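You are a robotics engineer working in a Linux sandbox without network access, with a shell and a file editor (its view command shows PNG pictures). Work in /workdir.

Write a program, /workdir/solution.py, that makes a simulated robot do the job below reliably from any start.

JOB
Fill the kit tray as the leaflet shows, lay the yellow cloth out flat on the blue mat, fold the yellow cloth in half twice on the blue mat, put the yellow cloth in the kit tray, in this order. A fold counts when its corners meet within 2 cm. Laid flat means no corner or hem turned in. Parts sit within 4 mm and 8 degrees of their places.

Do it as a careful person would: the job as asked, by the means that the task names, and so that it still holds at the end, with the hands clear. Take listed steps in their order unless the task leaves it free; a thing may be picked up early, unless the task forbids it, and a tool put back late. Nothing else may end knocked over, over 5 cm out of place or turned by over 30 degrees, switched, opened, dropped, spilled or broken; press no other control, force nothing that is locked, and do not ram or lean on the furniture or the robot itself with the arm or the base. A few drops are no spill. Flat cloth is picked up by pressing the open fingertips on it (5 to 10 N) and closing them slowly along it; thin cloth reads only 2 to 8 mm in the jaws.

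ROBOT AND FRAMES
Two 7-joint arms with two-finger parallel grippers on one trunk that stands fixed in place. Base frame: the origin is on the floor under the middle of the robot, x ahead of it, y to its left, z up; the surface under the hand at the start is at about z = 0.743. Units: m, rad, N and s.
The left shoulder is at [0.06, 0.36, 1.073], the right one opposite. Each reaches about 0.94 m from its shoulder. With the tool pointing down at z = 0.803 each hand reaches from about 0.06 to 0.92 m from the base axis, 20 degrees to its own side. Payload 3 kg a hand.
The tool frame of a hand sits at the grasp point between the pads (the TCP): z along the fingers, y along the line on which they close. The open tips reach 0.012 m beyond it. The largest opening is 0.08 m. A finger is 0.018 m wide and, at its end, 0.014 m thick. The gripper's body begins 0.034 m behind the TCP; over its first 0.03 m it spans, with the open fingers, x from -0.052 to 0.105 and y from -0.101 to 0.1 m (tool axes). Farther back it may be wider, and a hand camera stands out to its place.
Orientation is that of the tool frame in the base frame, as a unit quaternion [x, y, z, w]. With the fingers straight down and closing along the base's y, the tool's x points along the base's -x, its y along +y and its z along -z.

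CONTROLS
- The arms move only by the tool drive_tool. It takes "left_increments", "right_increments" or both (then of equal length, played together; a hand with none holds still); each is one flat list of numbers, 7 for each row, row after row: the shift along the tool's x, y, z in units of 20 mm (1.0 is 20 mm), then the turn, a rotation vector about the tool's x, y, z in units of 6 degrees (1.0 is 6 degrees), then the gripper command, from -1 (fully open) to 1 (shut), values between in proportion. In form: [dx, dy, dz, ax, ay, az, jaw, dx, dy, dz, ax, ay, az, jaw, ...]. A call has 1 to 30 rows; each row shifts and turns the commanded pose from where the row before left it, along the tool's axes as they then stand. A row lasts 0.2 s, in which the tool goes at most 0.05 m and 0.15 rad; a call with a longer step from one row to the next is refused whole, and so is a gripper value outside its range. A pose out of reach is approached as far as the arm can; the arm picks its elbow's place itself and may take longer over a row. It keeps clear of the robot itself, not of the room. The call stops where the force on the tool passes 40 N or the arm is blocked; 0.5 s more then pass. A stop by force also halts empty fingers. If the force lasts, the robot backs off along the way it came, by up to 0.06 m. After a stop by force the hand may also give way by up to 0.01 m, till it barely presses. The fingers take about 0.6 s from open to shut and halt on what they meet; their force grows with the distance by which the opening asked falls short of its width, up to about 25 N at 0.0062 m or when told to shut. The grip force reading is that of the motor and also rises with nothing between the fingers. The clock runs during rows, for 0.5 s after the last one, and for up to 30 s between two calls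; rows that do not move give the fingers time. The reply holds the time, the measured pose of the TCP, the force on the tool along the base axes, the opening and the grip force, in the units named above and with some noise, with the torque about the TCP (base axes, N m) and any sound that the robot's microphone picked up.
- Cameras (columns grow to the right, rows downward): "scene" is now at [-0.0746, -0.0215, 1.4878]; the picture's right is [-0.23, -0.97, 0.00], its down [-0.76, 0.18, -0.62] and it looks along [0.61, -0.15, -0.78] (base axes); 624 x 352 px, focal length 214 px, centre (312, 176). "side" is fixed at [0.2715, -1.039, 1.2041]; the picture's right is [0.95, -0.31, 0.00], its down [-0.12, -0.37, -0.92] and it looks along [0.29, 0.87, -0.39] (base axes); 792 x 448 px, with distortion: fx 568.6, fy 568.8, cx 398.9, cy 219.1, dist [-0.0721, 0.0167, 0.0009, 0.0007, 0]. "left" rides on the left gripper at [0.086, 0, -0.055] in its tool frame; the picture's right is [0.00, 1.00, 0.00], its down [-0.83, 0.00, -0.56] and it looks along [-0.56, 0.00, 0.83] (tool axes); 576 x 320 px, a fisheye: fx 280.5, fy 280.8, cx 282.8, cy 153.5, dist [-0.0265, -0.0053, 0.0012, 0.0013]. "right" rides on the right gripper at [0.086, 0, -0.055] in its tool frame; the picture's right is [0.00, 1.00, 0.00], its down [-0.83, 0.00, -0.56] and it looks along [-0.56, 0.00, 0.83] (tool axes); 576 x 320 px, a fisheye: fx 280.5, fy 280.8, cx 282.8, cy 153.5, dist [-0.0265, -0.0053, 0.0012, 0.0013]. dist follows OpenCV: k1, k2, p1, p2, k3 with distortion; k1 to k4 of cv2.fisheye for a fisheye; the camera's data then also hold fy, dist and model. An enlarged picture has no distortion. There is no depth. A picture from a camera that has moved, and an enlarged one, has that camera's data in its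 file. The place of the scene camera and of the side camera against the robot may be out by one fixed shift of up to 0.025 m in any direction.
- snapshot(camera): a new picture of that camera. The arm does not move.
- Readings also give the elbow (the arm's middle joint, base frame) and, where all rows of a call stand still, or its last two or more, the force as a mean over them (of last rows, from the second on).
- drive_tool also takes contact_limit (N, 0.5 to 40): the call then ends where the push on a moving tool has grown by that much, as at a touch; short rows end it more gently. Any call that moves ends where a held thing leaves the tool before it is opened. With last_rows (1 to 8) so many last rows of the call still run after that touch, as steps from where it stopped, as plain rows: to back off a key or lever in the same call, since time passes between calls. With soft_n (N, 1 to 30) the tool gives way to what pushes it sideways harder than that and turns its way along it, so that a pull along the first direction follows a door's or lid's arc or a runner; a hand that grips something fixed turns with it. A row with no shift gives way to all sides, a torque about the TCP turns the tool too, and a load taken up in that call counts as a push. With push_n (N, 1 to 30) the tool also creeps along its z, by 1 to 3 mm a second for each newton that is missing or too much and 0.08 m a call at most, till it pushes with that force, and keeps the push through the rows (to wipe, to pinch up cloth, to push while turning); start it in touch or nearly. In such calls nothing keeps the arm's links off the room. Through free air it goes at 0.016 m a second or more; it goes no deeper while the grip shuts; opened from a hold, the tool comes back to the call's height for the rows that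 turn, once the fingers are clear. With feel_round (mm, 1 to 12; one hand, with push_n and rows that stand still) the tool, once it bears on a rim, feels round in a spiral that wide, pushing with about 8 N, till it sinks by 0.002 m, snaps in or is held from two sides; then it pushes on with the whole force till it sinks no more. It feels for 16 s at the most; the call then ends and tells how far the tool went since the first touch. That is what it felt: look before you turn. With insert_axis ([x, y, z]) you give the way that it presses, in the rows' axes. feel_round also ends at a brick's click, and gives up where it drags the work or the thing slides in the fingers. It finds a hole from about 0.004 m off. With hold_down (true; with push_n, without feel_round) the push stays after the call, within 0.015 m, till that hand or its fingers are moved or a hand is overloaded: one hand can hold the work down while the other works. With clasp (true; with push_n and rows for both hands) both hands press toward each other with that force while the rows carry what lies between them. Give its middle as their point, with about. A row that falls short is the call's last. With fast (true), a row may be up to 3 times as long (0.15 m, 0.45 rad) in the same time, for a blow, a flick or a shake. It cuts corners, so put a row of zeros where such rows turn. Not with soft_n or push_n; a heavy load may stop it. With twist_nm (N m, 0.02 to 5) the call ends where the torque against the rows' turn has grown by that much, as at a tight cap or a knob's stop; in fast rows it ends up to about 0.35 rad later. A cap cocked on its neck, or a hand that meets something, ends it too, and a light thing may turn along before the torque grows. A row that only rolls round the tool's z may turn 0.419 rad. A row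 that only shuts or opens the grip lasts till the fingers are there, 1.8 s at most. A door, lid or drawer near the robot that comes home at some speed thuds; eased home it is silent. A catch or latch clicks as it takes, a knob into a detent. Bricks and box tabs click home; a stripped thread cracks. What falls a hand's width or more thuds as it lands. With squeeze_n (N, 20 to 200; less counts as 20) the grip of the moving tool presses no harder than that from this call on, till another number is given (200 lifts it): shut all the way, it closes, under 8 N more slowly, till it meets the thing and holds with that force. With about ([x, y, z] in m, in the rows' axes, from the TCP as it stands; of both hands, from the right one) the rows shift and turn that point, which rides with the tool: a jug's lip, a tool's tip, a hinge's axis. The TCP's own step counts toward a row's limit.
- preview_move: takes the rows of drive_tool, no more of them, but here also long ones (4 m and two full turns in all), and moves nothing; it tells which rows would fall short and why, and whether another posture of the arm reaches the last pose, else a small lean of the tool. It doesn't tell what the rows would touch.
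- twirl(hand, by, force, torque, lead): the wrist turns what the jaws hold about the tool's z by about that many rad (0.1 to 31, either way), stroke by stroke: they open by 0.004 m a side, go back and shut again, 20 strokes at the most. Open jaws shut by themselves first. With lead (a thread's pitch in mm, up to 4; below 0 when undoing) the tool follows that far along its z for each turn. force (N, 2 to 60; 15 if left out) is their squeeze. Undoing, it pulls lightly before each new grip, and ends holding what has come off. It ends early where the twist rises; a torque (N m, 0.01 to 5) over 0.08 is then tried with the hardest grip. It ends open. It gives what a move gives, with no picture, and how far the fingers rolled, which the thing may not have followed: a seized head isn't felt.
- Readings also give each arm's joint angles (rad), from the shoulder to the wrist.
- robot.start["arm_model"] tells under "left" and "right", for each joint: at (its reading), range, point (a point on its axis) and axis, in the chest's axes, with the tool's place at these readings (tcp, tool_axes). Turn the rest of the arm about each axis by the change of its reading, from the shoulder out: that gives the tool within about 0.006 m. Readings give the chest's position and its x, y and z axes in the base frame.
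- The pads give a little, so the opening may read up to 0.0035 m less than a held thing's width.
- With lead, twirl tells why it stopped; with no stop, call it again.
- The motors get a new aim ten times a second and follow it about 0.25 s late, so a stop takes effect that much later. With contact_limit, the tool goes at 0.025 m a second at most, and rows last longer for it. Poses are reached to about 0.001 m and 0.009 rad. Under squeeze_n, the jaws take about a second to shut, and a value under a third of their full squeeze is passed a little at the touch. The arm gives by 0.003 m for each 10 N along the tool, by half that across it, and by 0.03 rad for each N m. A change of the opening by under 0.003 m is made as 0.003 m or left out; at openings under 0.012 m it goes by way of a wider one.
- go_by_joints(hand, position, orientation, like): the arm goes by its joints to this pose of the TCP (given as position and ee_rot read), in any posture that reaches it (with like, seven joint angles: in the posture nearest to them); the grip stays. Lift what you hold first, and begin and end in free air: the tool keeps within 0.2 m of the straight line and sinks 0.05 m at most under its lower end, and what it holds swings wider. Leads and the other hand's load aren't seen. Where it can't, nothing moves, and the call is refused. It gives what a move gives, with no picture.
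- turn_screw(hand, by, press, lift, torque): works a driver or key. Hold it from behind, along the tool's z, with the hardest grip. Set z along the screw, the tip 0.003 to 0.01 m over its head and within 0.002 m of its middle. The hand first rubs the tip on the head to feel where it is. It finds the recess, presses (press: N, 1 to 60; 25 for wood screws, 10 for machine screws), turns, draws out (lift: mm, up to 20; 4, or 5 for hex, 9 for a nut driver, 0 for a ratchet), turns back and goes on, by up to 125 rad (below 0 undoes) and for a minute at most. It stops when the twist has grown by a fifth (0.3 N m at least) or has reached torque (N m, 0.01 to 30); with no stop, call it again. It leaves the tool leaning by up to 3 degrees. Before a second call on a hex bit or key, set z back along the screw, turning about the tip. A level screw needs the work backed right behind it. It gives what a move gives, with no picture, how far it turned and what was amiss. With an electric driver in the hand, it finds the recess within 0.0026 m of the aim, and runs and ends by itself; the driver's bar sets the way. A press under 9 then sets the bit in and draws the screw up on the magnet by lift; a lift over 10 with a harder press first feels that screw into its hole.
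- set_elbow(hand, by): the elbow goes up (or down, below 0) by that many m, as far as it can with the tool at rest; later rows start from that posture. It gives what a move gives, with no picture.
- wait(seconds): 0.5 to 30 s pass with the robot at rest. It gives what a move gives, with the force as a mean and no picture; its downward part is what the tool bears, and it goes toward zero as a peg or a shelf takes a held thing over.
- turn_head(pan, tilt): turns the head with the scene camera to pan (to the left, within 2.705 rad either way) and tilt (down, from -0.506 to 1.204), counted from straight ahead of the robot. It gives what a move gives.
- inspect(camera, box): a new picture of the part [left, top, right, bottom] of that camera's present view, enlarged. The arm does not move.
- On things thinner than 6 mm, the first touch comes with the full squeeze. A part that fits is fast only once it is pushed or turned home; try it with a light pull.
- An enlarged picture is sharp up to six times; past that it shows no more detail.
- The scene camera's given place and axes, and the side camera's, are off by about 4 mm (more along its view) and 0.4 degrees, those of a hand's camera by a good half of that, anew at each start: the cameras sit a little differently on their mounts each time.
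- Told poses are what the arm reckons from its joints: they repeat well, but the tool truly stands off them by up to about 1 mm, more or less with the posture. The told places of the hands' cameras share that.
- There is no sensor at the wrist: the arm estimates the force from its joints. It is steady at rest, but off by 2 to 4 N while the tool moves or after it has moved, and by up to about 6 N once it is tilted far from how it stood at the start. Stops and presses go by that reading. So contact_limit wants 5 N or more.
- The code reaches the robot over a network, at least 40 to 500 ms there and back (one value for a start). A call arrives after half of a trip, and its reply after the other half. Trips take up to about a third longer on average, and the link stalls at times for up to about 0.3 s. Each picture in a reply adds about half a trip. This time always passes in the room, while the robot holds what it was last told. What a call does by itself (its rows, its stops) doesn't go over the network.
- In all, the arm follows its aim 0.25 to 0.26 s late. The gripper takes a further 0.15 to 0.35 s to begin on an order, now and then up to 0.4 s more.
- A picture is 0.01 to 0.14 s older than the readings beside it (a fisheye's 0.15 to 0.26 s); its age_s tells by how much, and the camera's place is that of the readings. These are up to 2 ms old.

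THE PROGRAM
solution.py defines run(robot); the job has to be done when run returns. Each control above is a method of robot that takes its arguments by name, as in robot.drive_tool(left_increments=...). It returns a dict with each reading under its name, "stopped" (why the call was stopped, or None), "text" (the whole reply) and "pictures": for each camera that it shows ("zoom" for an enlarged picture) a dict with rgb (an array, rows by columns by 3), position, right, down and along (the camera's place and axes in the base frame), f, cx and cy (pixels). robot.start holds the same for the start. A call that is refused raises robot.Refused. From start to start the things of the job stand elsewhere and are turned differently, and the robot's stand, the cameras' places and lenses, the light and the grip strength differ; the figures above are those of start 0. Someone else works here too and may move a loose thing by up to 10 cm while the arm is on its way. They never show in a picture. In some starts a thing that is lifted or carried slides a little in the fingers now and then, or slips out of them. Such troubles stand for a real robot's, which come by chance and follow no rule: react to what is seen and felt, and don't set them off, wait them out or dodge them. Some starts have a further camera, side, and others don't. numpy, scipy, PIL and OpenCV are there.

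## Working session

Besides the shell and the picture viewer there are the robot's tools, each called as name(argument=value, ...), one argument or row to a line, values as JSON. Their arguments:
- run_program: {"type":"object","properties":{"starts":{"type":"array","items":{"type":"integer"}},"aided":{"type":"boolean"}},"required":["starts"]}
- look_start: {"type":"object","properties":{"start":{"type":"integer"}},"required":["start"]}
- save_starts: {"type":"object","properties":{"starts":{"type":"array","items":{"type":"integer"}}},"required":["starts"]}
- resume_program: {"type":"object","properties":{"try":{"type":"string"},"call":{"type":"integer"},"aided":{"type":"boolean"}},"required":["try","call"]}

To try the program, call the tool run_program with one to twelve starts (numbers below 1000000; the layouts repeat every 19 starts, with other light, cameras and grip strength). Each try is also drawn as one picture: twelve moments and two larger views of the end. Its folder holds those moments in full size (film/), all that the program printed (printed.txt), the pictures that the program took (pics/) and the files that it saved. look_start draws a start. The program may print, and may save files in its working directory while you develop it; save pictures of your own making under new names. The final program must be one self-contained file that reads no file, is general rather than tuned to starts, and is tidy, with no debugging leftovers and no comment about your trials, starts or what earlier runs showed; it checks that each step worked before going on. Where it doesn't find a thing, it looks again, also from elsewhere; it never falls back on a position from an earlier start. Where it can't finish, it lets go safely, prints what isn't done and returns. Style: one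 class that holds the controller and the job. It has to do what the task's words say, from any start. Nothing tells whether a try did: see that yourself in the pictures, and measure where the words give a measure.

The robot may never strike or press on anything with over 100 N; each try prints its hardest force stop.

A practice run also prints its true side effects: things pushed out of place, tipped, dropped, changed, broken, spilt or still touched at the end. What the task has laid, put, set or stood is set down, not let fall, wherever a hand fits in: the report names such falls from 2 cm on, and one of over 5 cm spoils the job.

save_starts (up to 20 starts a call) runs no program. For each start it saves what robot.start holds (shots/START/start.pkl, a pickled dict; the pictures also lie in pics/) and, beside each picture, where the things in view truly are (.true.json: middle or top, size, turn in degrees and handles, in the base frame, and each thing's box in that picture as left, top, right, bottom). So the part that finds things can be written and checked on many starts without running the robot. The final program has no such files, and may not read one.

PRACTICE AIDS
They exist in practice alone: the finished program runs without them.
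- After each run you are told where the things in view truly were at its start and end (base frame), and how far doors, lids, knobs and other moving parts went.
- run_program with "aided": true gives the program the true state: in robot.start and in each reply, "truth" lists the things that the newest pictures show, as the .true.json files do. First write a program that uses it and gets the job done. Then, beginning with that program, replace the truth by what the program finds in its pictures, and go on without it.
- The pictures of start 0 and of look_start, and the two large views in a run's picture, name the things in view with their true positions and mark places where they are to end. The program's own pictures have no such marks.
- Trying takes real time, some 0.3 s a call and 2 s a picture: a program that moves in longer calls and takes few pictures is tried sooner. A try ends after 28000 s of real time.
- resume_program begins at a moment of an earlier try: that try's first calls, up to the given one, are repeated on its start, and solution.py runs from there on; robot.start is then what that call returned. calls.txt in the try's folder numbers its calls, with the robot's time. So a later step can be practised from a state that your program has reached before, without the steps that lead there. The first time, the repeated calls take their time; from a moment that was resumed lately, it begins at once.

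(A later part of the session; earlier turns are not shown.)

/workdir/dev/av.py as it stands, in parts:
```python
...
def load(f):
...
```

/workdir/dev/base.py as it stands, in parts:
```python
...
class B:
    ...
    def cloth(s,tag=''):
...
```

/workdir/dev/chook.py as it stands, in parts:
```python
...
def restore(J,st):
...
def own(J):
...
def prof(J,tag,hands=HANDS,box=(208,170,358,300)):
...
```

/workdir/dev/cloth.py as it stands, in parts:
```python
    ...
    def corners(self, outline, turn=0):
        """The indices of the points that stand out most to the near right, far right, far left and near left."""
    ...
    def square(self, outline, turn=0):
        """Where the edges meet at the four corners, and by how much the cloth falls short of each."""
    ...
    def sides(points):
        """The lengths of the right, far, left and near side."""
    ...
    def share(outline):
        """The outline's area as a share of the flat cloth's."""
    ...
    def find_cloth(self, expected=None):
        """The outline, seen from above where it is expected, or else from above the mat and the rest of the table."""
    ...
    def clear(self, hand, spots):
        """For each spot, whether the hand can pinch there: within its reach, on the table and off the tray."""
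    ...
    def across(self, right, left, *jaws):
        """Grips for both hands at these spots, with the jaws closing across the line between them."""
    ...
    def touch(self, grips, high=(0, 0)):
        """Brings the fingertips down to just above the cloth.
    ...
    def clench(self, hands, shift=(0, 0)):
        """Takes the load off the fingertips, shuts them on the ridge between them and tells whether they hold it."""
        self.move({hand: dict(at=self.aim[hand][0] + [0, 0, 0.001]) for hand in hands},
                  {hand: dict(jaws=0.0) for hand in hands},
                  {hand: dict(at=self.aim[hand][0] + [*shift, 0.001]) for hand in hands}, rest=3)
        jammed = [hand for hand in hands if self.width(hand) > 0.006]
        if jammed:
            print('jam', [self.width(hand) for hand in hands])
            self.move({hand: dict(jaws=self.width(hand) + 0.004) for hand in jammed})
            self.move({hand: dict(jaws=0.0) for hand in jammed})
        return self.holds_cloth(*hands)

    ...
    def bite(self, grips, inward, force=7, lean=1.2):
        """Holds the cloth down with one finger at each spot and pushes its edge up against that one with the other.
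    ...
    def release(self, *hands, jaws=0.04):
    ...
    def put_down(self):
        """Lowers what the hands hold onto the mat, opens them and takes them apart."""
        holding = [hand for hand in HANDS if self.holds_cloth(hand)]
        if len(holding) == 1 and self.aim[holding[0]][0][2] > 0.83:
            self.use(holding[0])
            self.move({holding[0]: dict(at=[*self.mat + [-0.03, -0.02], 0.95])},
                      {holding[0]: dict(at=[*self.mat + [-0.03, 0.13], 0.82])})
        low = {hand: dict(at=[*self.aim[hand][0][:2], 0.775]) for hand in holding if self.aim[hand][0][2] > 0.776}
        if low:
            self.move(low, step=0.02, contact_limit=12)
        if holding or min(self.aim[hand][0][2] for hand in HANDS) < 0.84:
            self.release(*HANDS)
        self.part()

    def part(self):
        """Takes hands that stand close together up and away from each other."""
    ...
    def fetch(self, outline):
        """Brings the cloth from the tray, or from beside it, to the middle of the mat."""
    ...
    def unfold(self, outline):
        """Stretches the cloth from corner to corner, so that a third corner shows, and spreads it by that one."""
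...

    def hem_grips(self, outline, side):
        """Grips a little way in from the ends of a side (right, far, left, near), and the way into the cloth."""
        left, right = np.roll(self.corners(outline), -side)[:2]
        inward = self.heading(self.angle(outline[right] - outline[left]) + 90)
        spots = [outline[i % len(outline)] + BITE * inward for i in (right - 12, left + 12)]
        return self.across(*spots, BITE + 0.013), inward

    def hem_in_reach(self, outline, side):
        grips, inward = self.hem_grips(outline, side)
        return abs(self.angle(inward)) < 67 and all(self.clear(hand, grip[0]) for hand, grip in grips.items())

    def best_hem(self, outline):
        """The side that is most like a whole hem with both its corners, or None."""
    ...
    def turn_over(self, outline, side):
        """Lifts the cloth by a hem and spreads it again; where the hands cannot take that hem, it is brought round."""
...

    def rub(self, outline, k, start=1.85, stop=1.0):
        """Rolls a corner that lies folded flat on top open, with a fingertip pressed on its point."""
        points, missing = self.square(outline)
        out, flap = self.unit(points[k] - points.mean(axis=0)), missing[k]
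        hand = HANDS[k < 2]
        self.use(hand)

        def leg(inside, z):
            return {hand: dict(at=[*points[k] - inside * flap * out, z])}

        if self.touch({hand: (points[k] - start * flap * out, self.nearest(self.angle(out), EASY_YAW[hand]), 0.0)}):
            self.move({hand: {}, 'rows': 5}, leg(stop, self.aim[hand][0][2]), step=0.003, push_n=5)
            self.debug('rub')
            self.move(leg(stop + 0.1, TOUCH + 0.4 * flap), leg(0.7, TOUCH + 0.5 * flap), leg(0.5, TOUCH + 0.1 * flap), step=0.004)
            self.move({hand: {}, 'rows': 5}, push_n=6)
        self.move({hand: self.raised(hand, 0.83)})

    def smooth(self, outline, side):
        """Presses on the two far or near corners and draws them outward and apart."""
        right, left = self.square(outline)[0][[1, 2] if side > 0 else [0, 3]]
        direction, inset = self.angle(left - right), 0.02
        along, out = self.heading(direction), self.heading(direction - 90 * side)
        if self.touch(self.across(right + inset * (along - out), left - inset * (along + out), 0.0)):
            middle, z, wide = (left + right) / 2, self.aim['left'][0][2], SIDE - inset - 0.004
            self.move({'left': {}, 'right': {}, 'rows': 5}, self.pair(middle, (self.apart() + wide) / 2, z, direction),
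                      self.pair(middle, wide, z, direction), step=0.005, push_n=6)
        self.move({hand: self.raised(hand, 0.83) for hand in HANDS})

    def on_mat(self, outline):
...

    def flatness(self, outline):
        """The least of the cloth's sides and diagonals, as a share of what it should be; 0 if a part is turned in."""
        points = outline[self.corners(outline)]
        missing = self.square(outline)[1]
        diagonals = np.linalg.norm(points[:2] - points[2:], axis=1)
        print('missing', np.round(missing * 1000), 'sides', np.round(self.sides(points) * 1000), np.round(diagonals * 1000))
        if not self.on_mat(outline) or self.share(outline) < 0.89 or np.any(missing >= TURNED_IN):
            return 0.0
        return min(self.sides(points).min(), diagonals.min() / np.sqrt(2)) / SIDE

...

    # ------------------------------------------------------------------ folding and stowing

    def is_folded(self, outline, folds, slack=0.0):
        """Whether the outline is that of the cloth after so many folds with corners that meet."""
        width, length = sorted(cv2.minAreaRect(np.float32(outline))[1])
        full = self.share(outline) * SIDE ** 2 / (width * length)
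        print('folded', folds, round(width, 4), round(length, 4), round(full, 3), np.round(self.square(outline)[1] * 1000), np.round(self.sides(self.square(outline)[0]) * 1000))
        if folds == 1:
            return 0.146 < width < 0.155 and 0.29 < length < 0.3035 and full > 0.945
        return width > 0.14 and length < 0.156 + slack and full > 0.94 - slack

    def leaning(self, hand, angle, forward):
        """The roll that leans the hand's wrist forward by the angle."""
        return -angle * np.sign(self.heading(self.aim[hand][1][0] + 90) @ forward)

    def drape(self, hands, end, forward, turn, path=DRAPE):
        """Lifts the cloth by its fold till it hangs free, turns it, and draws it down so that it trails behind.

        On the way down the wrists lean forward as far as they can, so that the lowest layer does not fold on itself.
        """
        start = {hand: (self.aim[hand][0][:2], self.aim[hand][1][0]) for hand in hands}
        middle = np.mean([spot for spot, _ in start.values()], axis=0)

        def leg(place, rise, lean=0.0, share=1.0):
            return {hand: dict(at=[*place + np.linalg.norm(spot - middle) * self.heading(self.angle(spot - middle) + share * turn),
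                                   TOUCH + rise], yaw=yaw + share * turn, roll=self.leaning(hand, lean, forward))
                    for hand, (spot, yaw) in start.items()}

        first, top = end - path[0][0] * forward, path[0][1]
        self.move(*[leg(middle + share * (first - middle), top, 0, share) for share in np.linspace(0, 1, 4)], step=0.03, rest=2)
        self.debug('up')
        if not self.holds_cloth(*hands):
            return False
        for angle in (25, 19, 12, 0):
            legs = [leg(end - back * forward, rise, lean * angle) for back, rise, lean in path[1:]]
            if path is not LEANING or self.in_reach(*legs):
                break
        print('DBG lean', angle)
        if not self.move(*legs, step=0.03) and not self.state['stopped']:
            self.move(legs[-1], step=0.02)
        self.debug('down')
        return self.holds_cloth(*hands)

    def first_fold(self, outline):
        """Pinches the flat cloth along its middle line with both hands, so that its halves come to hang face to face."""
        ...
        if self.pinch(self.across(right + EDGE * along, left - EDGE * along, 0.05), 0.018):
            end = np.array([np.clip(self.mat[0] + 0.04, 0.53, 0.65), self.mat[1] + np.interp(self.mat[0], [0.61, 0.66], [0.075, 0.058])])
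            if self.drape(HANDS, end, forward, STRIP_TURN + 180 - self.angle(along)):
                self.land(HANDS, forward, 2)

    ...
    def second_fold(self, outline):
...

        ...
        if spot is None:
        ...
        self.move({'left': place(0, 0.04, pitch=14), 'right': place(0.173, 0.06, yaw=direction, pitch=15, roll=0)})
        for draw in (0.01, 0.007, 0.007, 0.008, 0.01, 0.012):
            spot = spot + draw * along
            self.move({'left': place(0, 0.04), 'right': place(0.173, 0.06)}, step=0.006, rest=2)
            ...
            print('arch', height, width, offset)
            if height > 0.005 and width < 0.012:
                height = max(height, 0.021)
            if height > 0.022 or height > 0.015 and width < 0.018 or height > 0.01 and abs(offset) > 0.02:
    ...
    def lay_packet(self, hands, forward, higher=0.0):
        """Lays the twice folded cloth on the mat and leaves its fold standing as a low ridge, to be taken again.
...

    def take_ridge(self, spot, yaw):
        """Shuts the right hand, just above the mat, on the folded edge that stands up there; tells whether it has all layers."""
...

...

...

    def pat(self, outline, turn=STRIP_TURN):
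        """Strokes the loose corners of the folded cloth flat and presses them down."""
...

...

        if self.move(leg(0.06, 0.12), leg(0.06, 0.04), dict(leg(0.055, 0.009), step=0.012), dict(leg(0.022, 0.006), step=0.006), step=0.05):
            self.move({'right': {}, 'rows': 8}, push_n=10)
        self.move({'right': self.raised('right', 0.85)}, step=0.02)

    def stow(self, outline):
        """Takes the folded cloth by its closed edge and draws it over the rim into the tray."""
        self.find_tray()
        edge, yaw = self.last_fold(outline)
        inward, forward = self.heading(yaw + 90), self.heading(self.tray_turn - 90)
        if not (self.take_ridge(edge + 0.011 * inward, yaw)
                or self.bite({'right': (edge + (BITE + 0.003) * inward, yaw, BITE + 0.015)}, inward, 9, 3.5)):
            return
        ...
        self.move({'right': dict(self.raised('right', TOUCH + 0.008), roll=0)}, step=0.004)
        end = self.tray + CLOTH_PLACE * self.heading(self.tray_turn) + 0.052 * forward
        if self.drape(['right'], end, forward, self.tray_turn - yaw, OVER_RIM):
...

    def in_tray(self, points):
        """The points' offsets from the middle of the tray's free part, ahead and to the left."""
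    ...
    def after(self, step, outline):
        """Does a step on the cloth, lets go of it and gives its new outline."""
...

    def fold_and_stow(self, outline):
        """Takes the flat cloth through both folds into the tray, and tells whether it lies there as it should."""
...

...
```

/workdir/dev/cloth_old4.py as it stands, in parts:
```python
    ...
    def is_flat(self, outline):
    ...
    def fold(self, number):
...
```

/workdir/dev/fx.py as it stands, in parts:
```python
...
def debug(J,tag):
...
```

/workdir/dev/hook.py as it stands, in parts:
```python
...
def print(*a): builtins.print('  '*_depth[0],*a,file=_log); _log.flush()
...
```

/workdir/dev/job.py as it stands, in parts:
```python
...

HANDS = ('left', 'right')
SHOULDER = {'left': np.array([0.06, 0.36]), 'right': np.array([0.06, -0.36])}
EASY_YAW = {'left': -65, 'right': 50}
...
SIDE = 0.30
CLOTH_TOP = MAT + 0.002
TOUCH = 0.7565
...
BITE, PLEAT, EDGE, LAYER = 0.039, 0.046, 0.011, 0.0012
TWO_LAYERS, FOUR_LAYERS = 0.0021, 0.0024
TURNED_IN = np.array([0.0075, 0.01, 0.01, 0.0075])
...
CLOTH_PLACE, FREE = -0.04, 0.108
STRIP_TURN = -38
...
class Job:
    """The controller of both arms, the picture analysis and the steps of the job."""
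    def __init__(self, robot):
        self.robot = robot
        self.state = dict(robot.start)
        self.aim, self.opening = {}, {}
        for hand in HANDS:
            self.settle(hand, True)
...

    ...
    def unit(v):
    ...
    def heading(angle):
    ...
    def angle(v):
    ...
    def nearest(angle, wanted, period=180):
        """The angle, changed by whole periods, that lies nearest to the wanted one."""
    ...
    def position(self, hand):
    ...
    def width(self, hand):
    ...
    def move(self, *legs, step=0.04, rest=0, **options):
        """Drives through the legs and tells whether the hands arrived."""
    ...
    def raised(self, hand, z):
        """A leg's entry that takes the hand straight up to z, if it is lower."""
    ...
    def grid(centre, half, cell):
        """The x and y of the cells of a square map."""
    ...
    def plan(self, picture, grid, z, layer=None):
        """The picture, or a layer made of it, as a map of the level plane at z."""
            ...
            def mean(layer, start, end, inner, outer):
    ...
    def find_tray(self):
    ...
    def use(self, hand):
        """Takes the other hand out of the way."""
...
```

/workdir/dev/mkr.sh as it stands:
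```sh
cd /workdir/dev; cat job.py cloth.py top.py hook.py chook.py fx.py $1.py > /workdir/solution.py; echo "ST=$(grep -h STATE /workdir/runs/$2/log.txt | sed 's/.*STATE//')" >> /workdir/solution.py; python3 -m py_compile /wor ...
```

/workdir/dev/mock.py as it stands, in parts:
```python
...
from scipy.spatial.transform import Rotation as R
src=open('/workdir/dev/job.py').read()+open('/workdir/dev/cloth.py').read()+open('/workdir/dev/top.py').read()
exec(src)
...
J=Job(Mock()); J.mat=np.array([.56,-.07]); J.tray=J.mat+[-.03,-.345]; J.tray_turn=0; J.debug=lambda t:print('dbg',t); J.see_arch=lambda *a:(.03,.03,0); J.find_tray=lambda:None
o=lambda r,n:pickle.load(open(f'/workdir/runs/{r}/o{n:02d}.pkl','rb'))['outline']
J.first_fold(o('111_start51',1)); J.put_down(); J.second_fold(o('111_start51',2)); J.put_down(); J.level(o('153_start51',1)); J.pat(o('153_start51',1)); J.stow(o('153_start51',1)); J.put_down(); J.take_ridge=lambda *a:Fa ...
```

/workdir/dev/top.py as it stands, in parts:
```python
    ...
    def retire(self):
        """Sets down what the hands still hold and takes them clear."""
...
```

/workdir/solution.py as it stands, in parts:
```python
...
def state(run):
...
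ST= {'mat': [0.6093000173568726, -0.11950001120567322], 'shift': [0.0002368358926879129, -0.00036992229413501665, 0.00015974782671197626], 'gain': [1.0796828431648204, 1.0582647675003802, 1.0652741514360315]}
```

View /workdir/dev/m.png

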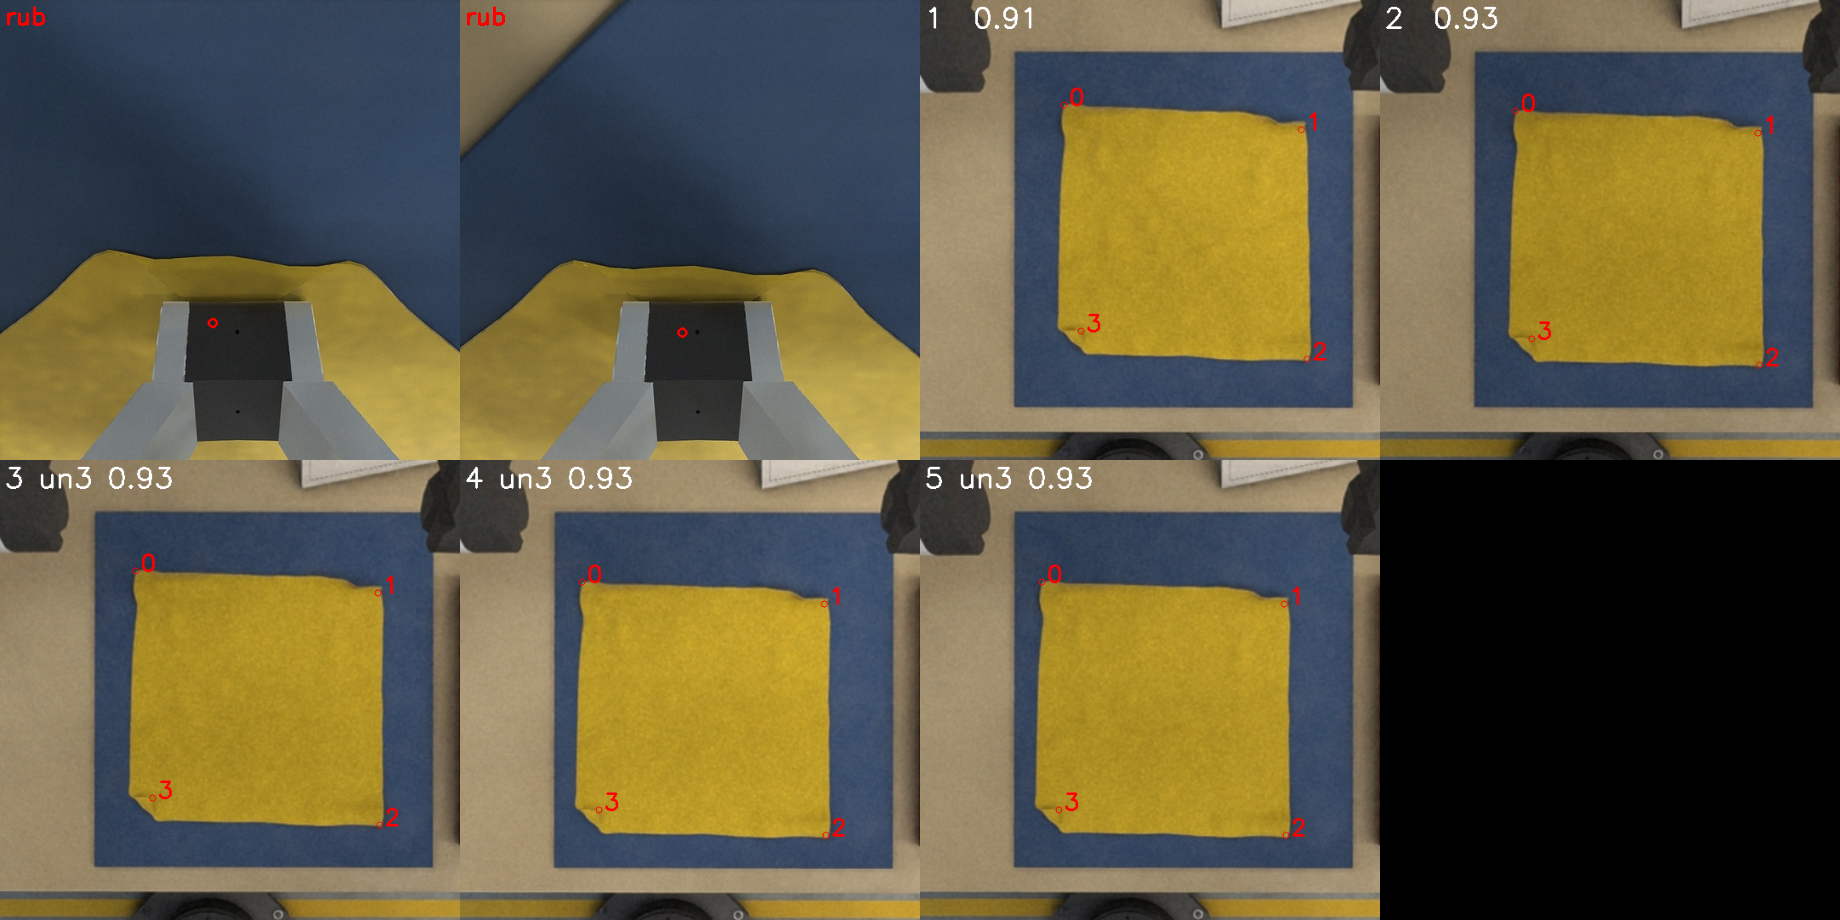

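```bash
cd /workdir; python3 - <<'E'
p='dev/cloth.py'; s=open(p).read()
a=s.index('    def rub('); b=s.index('    def smooth(')
s=s[:a]+'''    def prise(self, outline, k, start=2.0, wide=0.03):
        """Rolls a corner open that lies folded flat on top: one fingertip holds the cloth, the other rubs its point outward."""
        points, missing = self.square(outline)
        out, flap = self.unit(points[k] - points.mean(axis=0)), missing[k]
        hand = HANDS[k < 2]
        self.use(hand)
        spot = points[k] - start * flap * out

        def leg(ahead, z, **jaws):
            return {hand: dict(at=[*spot + ahead * out, z], **jaws)}

        if self.touch({hand: (spot, self.nearest(self.angle(out) + 90, EASY_YAW[hand]), 0.004)}):
            self.move({hand: {}, 'rows': 6}, leg(wide / 2, self.aim[hand][0][2], jaws=wide + 0.004), step=0.0015, rest=2, push_n=9)
            self.debug('rub')
            self.move(leg(wide / 2 - 0.004, TOUCH + 0.005), leg(wide / 2 + 0.006, TOUCH + 0.006), leg(wide / 2 + 0.014, TOUCH + 0.001), step=0.004)
            self.debug('over')
            self.move({hand: {}, 'rows': 5}, push_n=6)
        self.move({hand: self.raised(hand, 0.83)})

'''+s[b:]
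open(p,'w').write(s)
E
cp dev/y.py dev/d4.py; cat >> dev/d4.py <<'E'
def dev(J):
    restore(J,ST)
    def dg(J,tag): print('DBG',tag,np.round(own(J)[3],4),J.position('left'),J.width('left')); prof(J,tag,['left'],(183,90,383,290))
    Job.debug=dg
    def see():
        o=J.find_cloth(); m=J.square(o)[1]; print('RES missing',np.round(m*1000),np.round(own(J)[3],4),J.square(o)[0][3]); return o,m
    o,m=see()
    J.prise(o,3); o,m=see()
    if m[3]<0.0075: return
    P=J.square(o)[0]; out=J.unit(P[3]-P.mean(0)); spot=P[3]-1.6*m[3]*out; J.use('left')
    J.touch({'left':(spot,J.nearest(J.angle(out),-65),0.016)})
    J.move({'left':{},'rows':5},{'left':dict(jaws=0.0),'rows':6},rest=3,push_n=7); J.debug('pinch')
    J.move({'left':dict(at=[*spot+0.005*out,TOUCH+0.012])},step=0.004); J.debug('lift')
    J.move({'left':dict(at=[*spot+0.03*out,TOUCH+0.004])},step=0.004); J.debug('out'); J.release('left',jaws=0.02); o,m=see()
E
sh dev/mkr.sh d4 157_start119
```

```text
(no output)
```

resume_program(
  try="157_start119",
  call=160,
  aided=true,
)

```text
start 119: the program ran to its end; ended at 469 s after 39 calls; force stops 0; side effects: none; picture: runs/160_start119/film.png
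truly, at the start (base frame, m): green service fuse middle [0.502, 0.121, 0.765], turned 100.0 degrees; red service fuse middle [0.552, 0.155, 0.765], turned 126.0 degrees; blue service fuse middle [0.434, 0.272, 0.765], turned -96.0 degrees; yellow service fuse middle [0.504, 0.21, 0.765], turned 155.0 degrees; purple tape roll middle [0.55, 0.381, 0.749], turned 166.0 degrees; yellow cloth middle [0.738, 0.197, 0.761], its own corners [[0.778, 0.286, 0.741], [0.749, 0.202, 0.741], [0.67, 0.084, 0.743], [0.657, 0.203, 0.742]], 22% lying open; blue mat top [0.61, -0.12, 0.743], turned -90.0 degrees; kit tray top [0.54, -0.465, 0.744], turned -90.0 degrees; kit tray middle [0.58, -0.465, 0.76], turned -90.0 degrees
truly, at the end (base frame, m): green service fuse middle [0.609, 0.561, 0.765], turned 39.0 degrees; red service fuse middle [0.551, 0.563, 0.765], turned 41.0 degrees; blue service fuse middle [0.491, 0.562, 0.765], turned -173.0 degrees; yellow service fuse middle [0.431, 0.56, 0.765], turned 82.0 degrees; purple tape roll middle [0.529, 0.443, 0.749], turned 169.0 degrees; yellow cloth middle [0.579, -0.089, 0.744], its own corners [[0.726, 0.055, 0.744], [0.703, -0.231, 0.761], [0.429, -0.232, 0.75], [0.462, 0.032, 0.745]], 97% lying open; blue mat top [0.61, -0.12, 0.743], turned -90.0 degrees; kit tray top [0.54, -0.465, 0.744], turned -90.0 degrees
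```

```bash
cd /workdir; cat runs/160_start119/log.txt | cut -c1-170; python3 - <<'E'
import cv2,numpy as np,glob
v=sorted(glob.glob('runs/160_start119/s0*.png'))+sorted(glob.glob('runs/160_start119/v*.png'))
ims=[cv2.resize(cv2.imread(f),(460,460)) for f in v]; ims+=[ims[0]*0]*8
cv2.imwrite('dev/m.png',np.vstack([np.hstack(ims[i:i+4]) for i in (0,4)]))
E
```

```text
 VIEW 1  c=3 area 0.913 (0.96, [281, 268, 270, 267, 414, 351], 0.76) j3 0.009 0.234
 RES missing [ 2.  2. -4. 19.] [0.49  0.001 0.746] [0.46594188 0.02650001]
 ~ 7 {'push_n': 9}  l[0.4839, 0.0078, 0.757] F[2.0, -1.5, 9.8] w0.0336
 DBG rub [0.474 0.022 0.744] [0.4839 0.0078 0.757 ] 0.0336
 DBG over [0.463 0.034 0.744] [0.4717 0.0198 0.7567] 0.0336
 ~ 13 {'push_n': 6}  l[0.4713, 0.0204, 0.7569] F[0.8, -0.6, 5.9] w0.0338
 VIEW 2  c=19 area 0.930 (0.97, [286, 272, 273, 270, 414, 362], 0.761) j3 0.026 0.326
 RES missing [ 1.  5. -3. 22.] [0.461 0.034 0.745] [0.43730003 0.05975075]
 ~ 23 {'push_n': 7}  l[0.4607, 0.0336, 0.757] F[-0.7, 0.5, 7.1] w0.0017
 DBG pinch [0.466 0.03  0.744] [0.4607 0.0336 0.757 ] 0.0017
 DBG lift [0.462 0.032 0.745] [0.457  0.0389 0.765 ] 0.0
 DBG out [0.462 0.032 0.745] [0.4413 0.0567 0.7615] 0.0
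 VIEW 3  c=38 area 0.926 (0.97, [287, 266, 274, 265, 413, 357], 0.761) j3 0.014 0.391
 RES missing [ 2.  7. -3. 17.] [0.462 0.032 0.745] [0.4396411  0.05903798]
 end t 468.1 calls 39 real 109
```

View /workdir/dev/m.png

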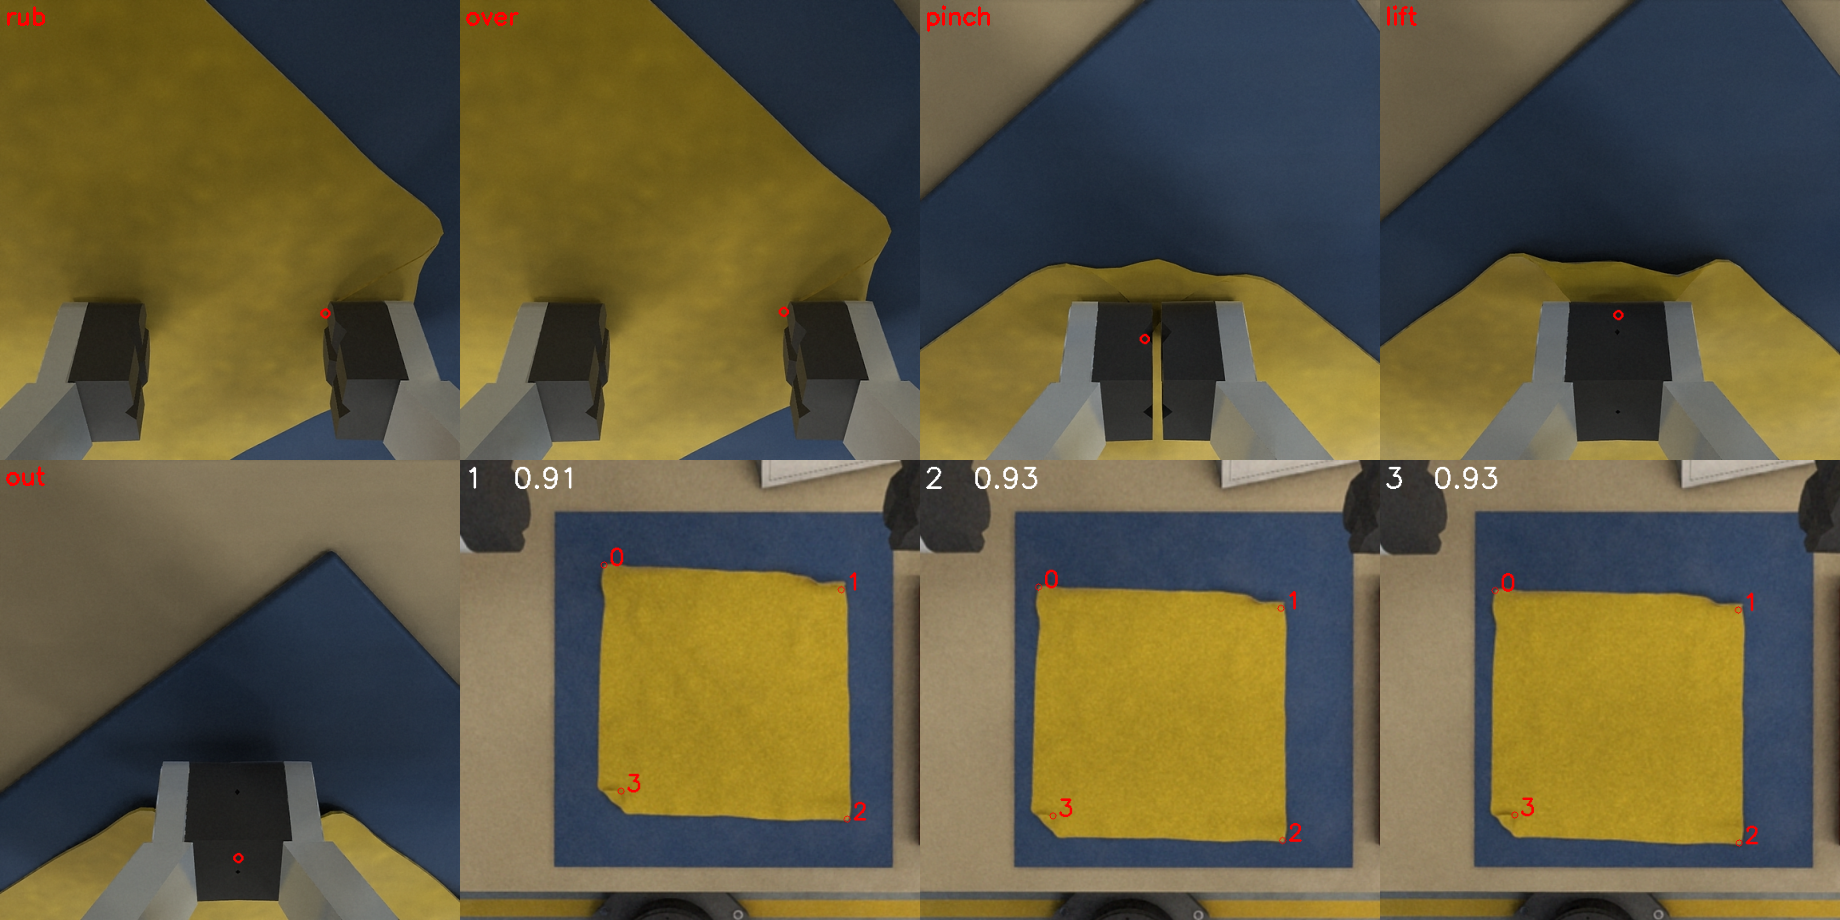

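```bash
cd /workdir; cp dev/cloth_old15.py dev/cloth.py; cp dev/job.py dev/job_old15.py; python3 - <<'E'
import re
p='dev/cloth.py'; s=open(p).read()
def rep(a,b):
    global s
    assert s.count(a)==1,(a,s.count(a)); s=s.replace(a,b)
def between(a,b,new):
    global s
    i=s.index(a); j=s.index(b,i); s=s[:i]+new+s[j:]
s=''.join(l for l in s.splitlines(True) if not re.match(r'\s*(print\(|self\.debug\()',l))
between('    def hem_grips(','    def hem_in_reach','''    def hem_grips(self, outline, side):
        """Grips a little way in from the ends of a side (right, far, left, near), and the way into the cloth.

        They keep off a corner that is turned in, as the jaws would crease it for good.
        """
        left, right = np.roll(self.corners(outline), -side)[:2]
        off_left, off_right = np.roll(np.where(self.square(outline)[1] > TURNED_IN, 19, 12), -side)[:2]
        inward = self.heading(self.angle(outline[right] - outline[left]) + 90)
        spots = [outline[i % len(outline)] + BITE * inward for i in (right - off_right, left + off_left)]
        return self.across(*spots, BITE + 0.013), inward

''')
between('    def flatness(','    # ------------------------------------------------------------------ folding','''    def is_flat(self, outline, leeway):
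        """Whether the cloth lies on the mat with its sides and diagonals at full length and no corner turned in."""
        points = outline[self.corners(outline)]
        diagonals = np.linalg.norm(points[:2] - points[2:], axis=1)
        least = min(self.sides(points).min(), diagonals.min() / np.sqrt(2)) / SIDE
        return bool(self.on_mat(outline) and self.share(outline) > 0.89 and least > 0.945 - 0.025 * leeway
                    and np.all(self.square(outline)[1] < TURNED_IN + 0.005 * leeway))

    def lay_flat(self):
        """Works on the cloth till it lies flat on the mat, and gives its outline.

        The longer that takes, the more curl is allowed for, since creases do not come out fully.
        """
        tried, turns, near_misses = set(), 0, 0
        while time.monotonic() < self.deadline:
            outline = self.find_cloth()
            points, missing = self.square(outline)
            nearly = self.on_mat(outline) and self.share(outline) > 0.85 and self.sides(points).min() > 0.266
            to_do = [('corner', k) for k in range(4) if missing[k] >= TURNED_IN[k]]
            if not any(k in (1, 2) for _, k in to_do):
                to_do += [('hem', -1), ('hem', 1)]
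            to_do = [step for step in to_do if nearly and step not in tried]
            if self.is_flat(outline, 0 if to_do else min(near_misses / 6, 1)):
                return outline
            if to_do:
                tried.add(to_do[0])
                (self.unroll if to_do[0][0] == 'corner' else self.smooth)(outline, to_do[0][1])
                continue
            tried.clear()
            near_misses += nearly
            side = self.best_hem(outline)
            if side is not None and turns < (8 if self.share(outline) > 0.78 else 4):
                turns += 1
                self.turn_over(outline, side)
            elif self.clear('left', outline).mean() > 0.25:
                turns = 0
                self.unfold(outline)
            else:
                self.fetch(outline)
            self.put_down()
        raise LookupError('time ran out before the cloth lay flat and kept its folds')

''')
between('    def is_folded(','    def leaning(','''    def is_folded(self, outline, folds, slack=0.0):
        """Whether the outline is that of the cloth after so many folds with corners that meet."""
        width, length = sorted(cv2.minAreaRect(np.float32(outline))[1])
        full = self.share(outline) * SIDE ** 2 / (width * length)
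        if folds == 1:
            return 0.145 < width < 0.155 and 0.29 < length < 0.3035 and full > 0.945
        return width > 0.143 and length < 0.156 + slack and full > 0.948 - slack

''')
rep('''        for draw in (0.01, 0.007, 0.007, 0.008, 0.01, 0.012):
''','''        for n, draw in enumerate((0.01, 0.007, 0.007, 0.008, 0.01, 0.012)):
''')
rep('''            if height > 0.005 and width < 0.012:
''','''            if n > 1 and height > 0.005 and width < 0.012:
''')
between('    def take_ridge(','    def pat(','''    def take_ridge(self, spot, yaw, rise):
        """Shuts the right hand, just above the mat, on the fold that stands up there; tells whether it has all layers."""
        def leg(height, **more):
            return {'right': dict(at=[*spot, TOUCH + height], **more)}

        if self.move(leg(0.1, yaw=yaw, pitch=0, roll=0, jaws=0.05), leg(0.045), dict(leg(rise), step=0.01),
                     step=0.05, rest=1):
            self.move({'right': dict(jaws=0.012), 'rows': 7}, rest=1)
            if self.clench(['right']) and FOUR_LAYERS <= self.width('right') < JAMMED:
                return True
        self.release('right')
        return False

    def take_packet(self, outline):
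        """Takes the twice folded cloth by the middle of its last fold, and gives that fold's direction or None."""
        far_right, far_left = self.square(outline, STRIP_TURN)[0][1:3]
        edge, yaw = (far_right + far_left) / 2, self.angle(far_left - far_right)
        inward = self.heading(yaw + 90)
        if not (any(self.take_ridge(edge + inset * inward, yaw, rise) for inset, rise in ((0.011, 0.005), (0.016, 0.003)))
                or self.bite({'right': (edge + (BITE + 0.003) * inward, yaw, BITE + 0.015)}, inward, 9, 3.5)):
            return None
        self.move({'right': dict(self.raised('right', TOUCH + 0.008), roll=0)}, step=0.004)
        return yaw

    def level(self, outline):
        """Lets the folded cloth hang by the middle of its fold, so that its layers slide level, and lays it down again."""
        yaw = self.take_packet(outline)
        if yaw is not None:
            self.lay_packet(['right'], self.heading(yaw - 90))

''')
rep('''        if self.move(leg(0.06, 0.12), leg(0.06, 0.04), dict(leg(0.055, 0.009), step=0.012), dict(leg(0.022, 0.006), step=0.006), step=0.05):
''','''        if self.move(leg(0.06, 0.12), leg(0.06, 0.04), dict(leg(0.055, 0.009), step=0.012),
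                     dict(leg(0.022, 0.006), step=0.006), step=0.05):
''')
between('    def stow(','        end = self.tray + CLOTH_PLACE','''    def stow(self, outline):
        """Takes the folded cloth by its last fold and draws it over the rim into the tray."""
        self.find_tray()
        yaw, forward = self.take_packet(outline), self.heading(self.tray_turn - 90)
        if yaw is None:
            return
''')
rep("jammed = [hand for hand in hands if self.width(hand) > 0.006]","jammed = [hand for hand in hands if self.width(hand) > JAMMED]")
s=s[:s.index('    def fold_and_stow(')]+'''    def fold(self, outline):
        """Takes the flat cloth through both folds, and gives its outline, or None where a fold went wrong."""
        outline = self.after(self.first_fold, outline)
        for _ in range(3):
            if not (self.on_mat(outline) and self.is_folded(outline, 1)):
                break
            outline = self.after(self.second_fold, outline)
            if self.share(outline) > 0.3:
                outline = self.after(self.stretch, outline)
                continue
            if self.on_mat(outline) and self.is_folded(outline, 2, 0.04):
                outline = self.after(self.level, outline)
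            if self.on_mat(outline) and self.is_folded(outline, 2, 0.03):
                return self.after(self.pat, outline)
            break
        return None

    def see_stowed(self):
        """The cloth's outline as seen from above the tray, and whether all of it lies in the tray's free part."""
        self.use('right')
        self.find_tray()
        outline = self.find_cloth(self.tray + [CLOTH_PLACE, 0])
        return outline, np.abs(self.in_tray(outline)).max() < FREE + 0.004

    def fold_and_stow(self, outline):
        """Takes the flat cloth through both folds into the tray, and tells whether it lies there as it should."""
        outline = self.fold(outline)
        for _ in range(3):
            if outline is None or not (self.on_mat(outline) and self.is_folded(outline, 2)):
                return False
            self.stow(outline)
            self.put_down()
            outline, inside = self.see_stowed()
            if inside:
                self.pat(outline, self.tray_turn - 90)
                outline, inside = self.see_stowed()
                return inside and self.is_folded(outline, 2, 0.004)
        return False

    def pack_cloth(self):
        """Starts again from the flat cloth till it lies folded in the tray."""
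        while not self.fold_and_stow(self.lay_flat()):
            print('The folds did not hold; the cloth is laid out again.')
'''
rep("""            end = np.array([np.clip(self.mat[0] + 0.04, 0.53, 0.65), self.mat[1] + np.interp(self.mat[0], [0.61, 0.66], [0.075, 0.058])])
""","""            end = np.array([np.clip(self.mat[0] + 0.04, 0.53, 0.65),
                            self.mat[1] + np.interp(self.mat[0], [0.61, 0.66], [0.075, 0.058])])
""")
rep("""        On the way down the wrists lean forward as far as they can, so that the lowest layer does not fold on itself.
""","""        Where the path asks for it, the wrists lean forward on the way down, so that the lowest layer does not tuck under.
""")
open(p,'w').write(s)
p='dev/job.py'; s=open(p).read()
rep('import cv2\n','import time\n\nimport cv2\n')
rep("TWO_LAYERS, FOUR_LAYERS = 0.0021, 0.0024","TWO_LAYERS, FOUR_LAYERS, JAMMED = 0.0021, 0.0024, 0.006")
rep("HANDS = ('left', 'right')\n","PATIENCE = 25000\nHANDS = ('left', 'right')\n")
rep("        self.state = dict(robot.start)\n","        self.state = dict(robot.start)\n        self.deadline = time.monotonic() + PATIENCE\n")
open(p,'w').write(s)
E
cat > dev/log.py <<'E'


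PATIENCE = 4600
_T0 = time.monotonic()
def _short(v):
    if isinstance(v, np.ndarray):
        return f'[{v.mean(axis=0).round(3)} share {Job.share(v):.2f}]' if v.ndim == 2 and len(v) > 20 else str(v.round(3))
    if isinstance(v, (tuple, list)): return '(' + ' '.join(map(_short, v)) + ')'
    if isinstance(v, dict): return '/'.join(v)
    return f'{v:.4f}' if isinstance(v, float) else str(v)
def _wrap(name, more=None):
    f = getattr(Job, name)
    def g(J, *a, **k):
        r = f(J, *a, **k)
        print(f't{J.state["time"]:.0f} r{time.monotonic() - _T0:.0f} c{J.n} {name} {_short(a)} -> {_short(r)}', more(J, a) if more else '', flush=True)
        return r
    setattr(Job, name, g)
_w = lambda J, a: [J.width(h) for h in HANDS]
def _shape(J, a):
    o = a[0]; w, l = sorted(cv2.minAreaRect(np.float32(o))[1]); P = o[J.corners(o)]
    return f'w {w:.4f} l {l:.4f} full {J.share(o) * .09 / w / l:.3f} miss {np.round(J.square(o)[1] * 1000)} sides {np.round(J.sides(P) * 1000)} diag {np.round(np.linalg.norm(P[:2] - P[2:], axis=1) * 1000)}'
for _n in 'advance put_aside stand_up lay_ready insert is_seated fill_tray unfold take_corner trail turn_over spin unroll smooth fetch lay_flat first_fold second_fold stretch level pat stow see_arch fold_and_stow check_kit'.split(): _wrap(_n)
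for _n in 'pinch bite take_ridge drape'.split(): _wrap(_n, _w)
for _n in 'is_flat is_folded'.split(): _wrap(_n, _shape)
Job.n, Job.cut, Job.nv = 0, False, 0
_call = Job.call
def _c(J, name, **k):
    if time.monotonic() - _T0 > 5250 and not J.cut:
        J.cut = True; raise LookupError('time limit of this test')
    J.n += 1; r = _call(J, name, **k)
    if r.get('stopped') and 'contact_limit' not in k: print('STOP', J.n, r['stopped'][:70])
    return r
Job.call = _c
_ol = Job.outline
def _o(J, picture, centre):
    J.nv += 1; im = np.uint8(np.clip(J.plan(picture, J.grid(centre, 0.28, 0.001), CLOTH_TOP), 0, 255))[::-1, ::-1, ::-1].copy()
    cv2.putText(im, f'{J.nv} t{J.state["time"]:.0f}', (5, 24), 0, 0.8, (255, 255, 255), 2); cv2.imwrite(f'v{J.nv:03d}.png', im)
    return _ol(J, picture, centre)
Job.outline = _o
E
cat dev/job.py dev/cloth.py dev/top.py | grep -nE "print|debug|flatness|last_fold"; cat dev/job.py dev/cloth.py dev/top.py dev/log.py > solution.py; python3 -m py_compile solution.py
cat > dev/mock2.py <<'E'
s=open('/workdir/dev/mock.py').read()
s=s[:s.index("J.first_fold(")].replace("open('/workdir/dev/top.py').read()","open('/workdir/dev/top.py').read()+open('/workdir/dev/log.py').read()")
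exec(s)
import glob
fs=sorted(glob.glob('/workdir/runs/157_start115/o*.pkl')); O=[pickle.load(open(f,'rb'))['outline'] for f in fs]
J.mat=np.array([.66,-.07]); J.tray=J.mat+[-.03,-.345]; print([round(J.share(x),2) for x in O])
k=[i for i,x in enumerate(O) if J.share(x)>.89][0]; it=iter([O[k-2]]+O[k:]); J.find_cloth=lambda *a:next(it); J.see_cloth=lambda *a,**kw:O[k-1]
J.pack_cloth(); J.retire(); print('ok')
for f in sorted(glob.glob('/workdir/runs/157_start119/o*.pkl'))[5:]:
    x=pickle.load(open(f,'rb'))['outline']; J.mat=np.array([.61,-.12]); s_=J.best_hem(x); J.hem_grips(x,3)
E
python3 dev/mock2.py 2>&1 | cut -c1-190 | tail -32
```

```text
1363:            print('The folds did not hold; the cloth is laid out again.')
1396:            print(f'Not done: {"; ".join(steps)} ({trouble}).')
1400:            print(f'Not done: take the hands clear ({trouble}).')
t10 r0 c5 pinch (left) -> True [0.0035, 0.08]
t16 r0 c8 trail () -> True 
t16 r0 c8 take_corner ([[0.532 0.233] share 0.34]) -> [[ 0.604 -0.029] share 0.57] 
t28 r0 c12 pinch (right) -> True [0.0035, 0.0035]
t52 r0 c23 pinch (right) -> True [0.0035, 0.0035]
t69 r0 c30 unfold ([[0.532 0.233] share 0.34]) -> True 
t71 r0 c31 is_flat ([[ 0.65  -0.052] share 0.90] 0.0000) -> False w 0.2920 l 0.2960 full 0.936 miss [  4.   3. -11.   2.] sides [276. 277. 284. 288.] diag [405. 391.]
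t81 r0 c34 bite (left/right [ 1.    -0.011]) -> True [0.0035, 0.0035]
t97 r0 c41 turn_over ([[ 0.65  -0.052] share 0.90] 3) -> None 
t98 r0 c42 is_flat ([[ 0.629 -0.063] share 0.95] 0) -> True w 0.2929 l 0.2955 full 0.987 miss [-1.  1.  4.  2.] sides [290. 290. 291. 289.] diag [410. 410.]
t98 r0 c42 lay_flat () -> [[ 0.629 -0.063] share 0.95] 
t108 r0 c46 pinch (left/right 0.0180) -> True [0.0035, 0.0035]
t115 r0 c48 drape ((left right) [ 0.65  -0.012] [0.616 0.788] 51.9130) -> True [0.0035, 0.0035]
t123 r0 c51 first_fold ([[ 0.629 -0.063] share 0.95]) -> None 
t123 r0 c51 is_folded ([[ 0.617 -0.049] share 0.48] 1) -> True w 0.1502 l 0.2968 full 0.975 miss [4. 1. 1. 1.] sides [292. 141. 292. 143.] diag [324. 325.]
t135 r0 c57 pinch (left 0.0180) -> True [0.0035, np.float64(0.06)]
t155 r0 c65 drape ((left right) [ 0.62 -0.07] [ 0.811 -0.584] 0 ((0.2500 0.1650 0) (0.2500 0.1300 1) (0.1000 0.0800 1) (0.0500 0.0400 1) (0.0180 0.0180 0.8000) (0 0.0080 0))) -> True [0.0035
t164 r0 c72 second_fold ([[ 0.617 -0.049] share 0.48]) -> None 
t166 r0 c73 is_folded ([[ 0.581 -0.047] share 0.23] 2 0.0400) -> True w 0.1489 l 0.1492 full 0.949 miss [ 8. -1.  3.  4.] sides [141. 141. 140. 141.] diag [195. 203.]
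t172 r0 c76 take_ridge ([ 0.639 -0.074] 64.6293 0.0050) -> True [np.float64(0.03), 0.0035]
t182 r0 c79 drape ((right) [ 0.62 -0.07] [ 0.904 -0.428] 0 ((0.2500 0.1650 0) (0.2500 0.1300 1) (0.1000 0.0800 1) (0.0500 0.0400 1) (0.0180 0.0180 0.8000) (0 0.0080 0))) -> True [np.float64(
t187 r0 c83 level ([[ 0.581 -0.047] share 0.23]) -> None 
t188 r0 c84 is_folded ([[ 0.567 -0.041] share 0.24] 2 0.0300) -> True w 0.1478 l 0.1499 full 0.970 miss [8. 1. 2. 2.] sides [145. 141. 143. 140.] diag [199. 203.]
t196 r0 c87 pat ([[ 0.567 -0.041] share 0.24]) -> None 
t203 r0 c93 is_folded ([[ 0.567 -0.041] share 0.24] 2) -> True w 0.1474 l 0.1500 full 0.973 miss [7. 0. 2. 2.] sides [145. 143. 141. 140.] diag [199. 203.]
t211 r0 c96 take_ridge ([ 0.624 -0.068] 63.5121 0.0050) -> True [np.float64(0.04), 0.0035]
t218 r0 c99 drape ((right) [ 0.59  -0.467] [ 0. -1.] -63.5121 ((0.1900 0.0680 0) (0.1200 0.0680 0) (0.0500 0.0520 0) (0.0100 0.0180 0) (0 0.0080 0))) -> True [np.float64(0.04), 0.0035]
t221 r0 c101 stow ([[ 0.567 -0.041] share 0.24]) -> None 
t229 r0 c104 pat ([[ 0.589 -0.402] share 0.24] -90) -> None 
t229 r0 c104 is_folded ([[ 0.587 -0.401] share 0.24] 2 0.0040) -> True w 0.1499 l 0.1536 full 0.955 miss [2. 0. 1. 4.] sides [144. 146. 143. 145.] diag [206. 203.]
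t229 r0 c104 fold_and_stow ([[ 0.629 -0.063] share 0.95]) -> True 
ok
```

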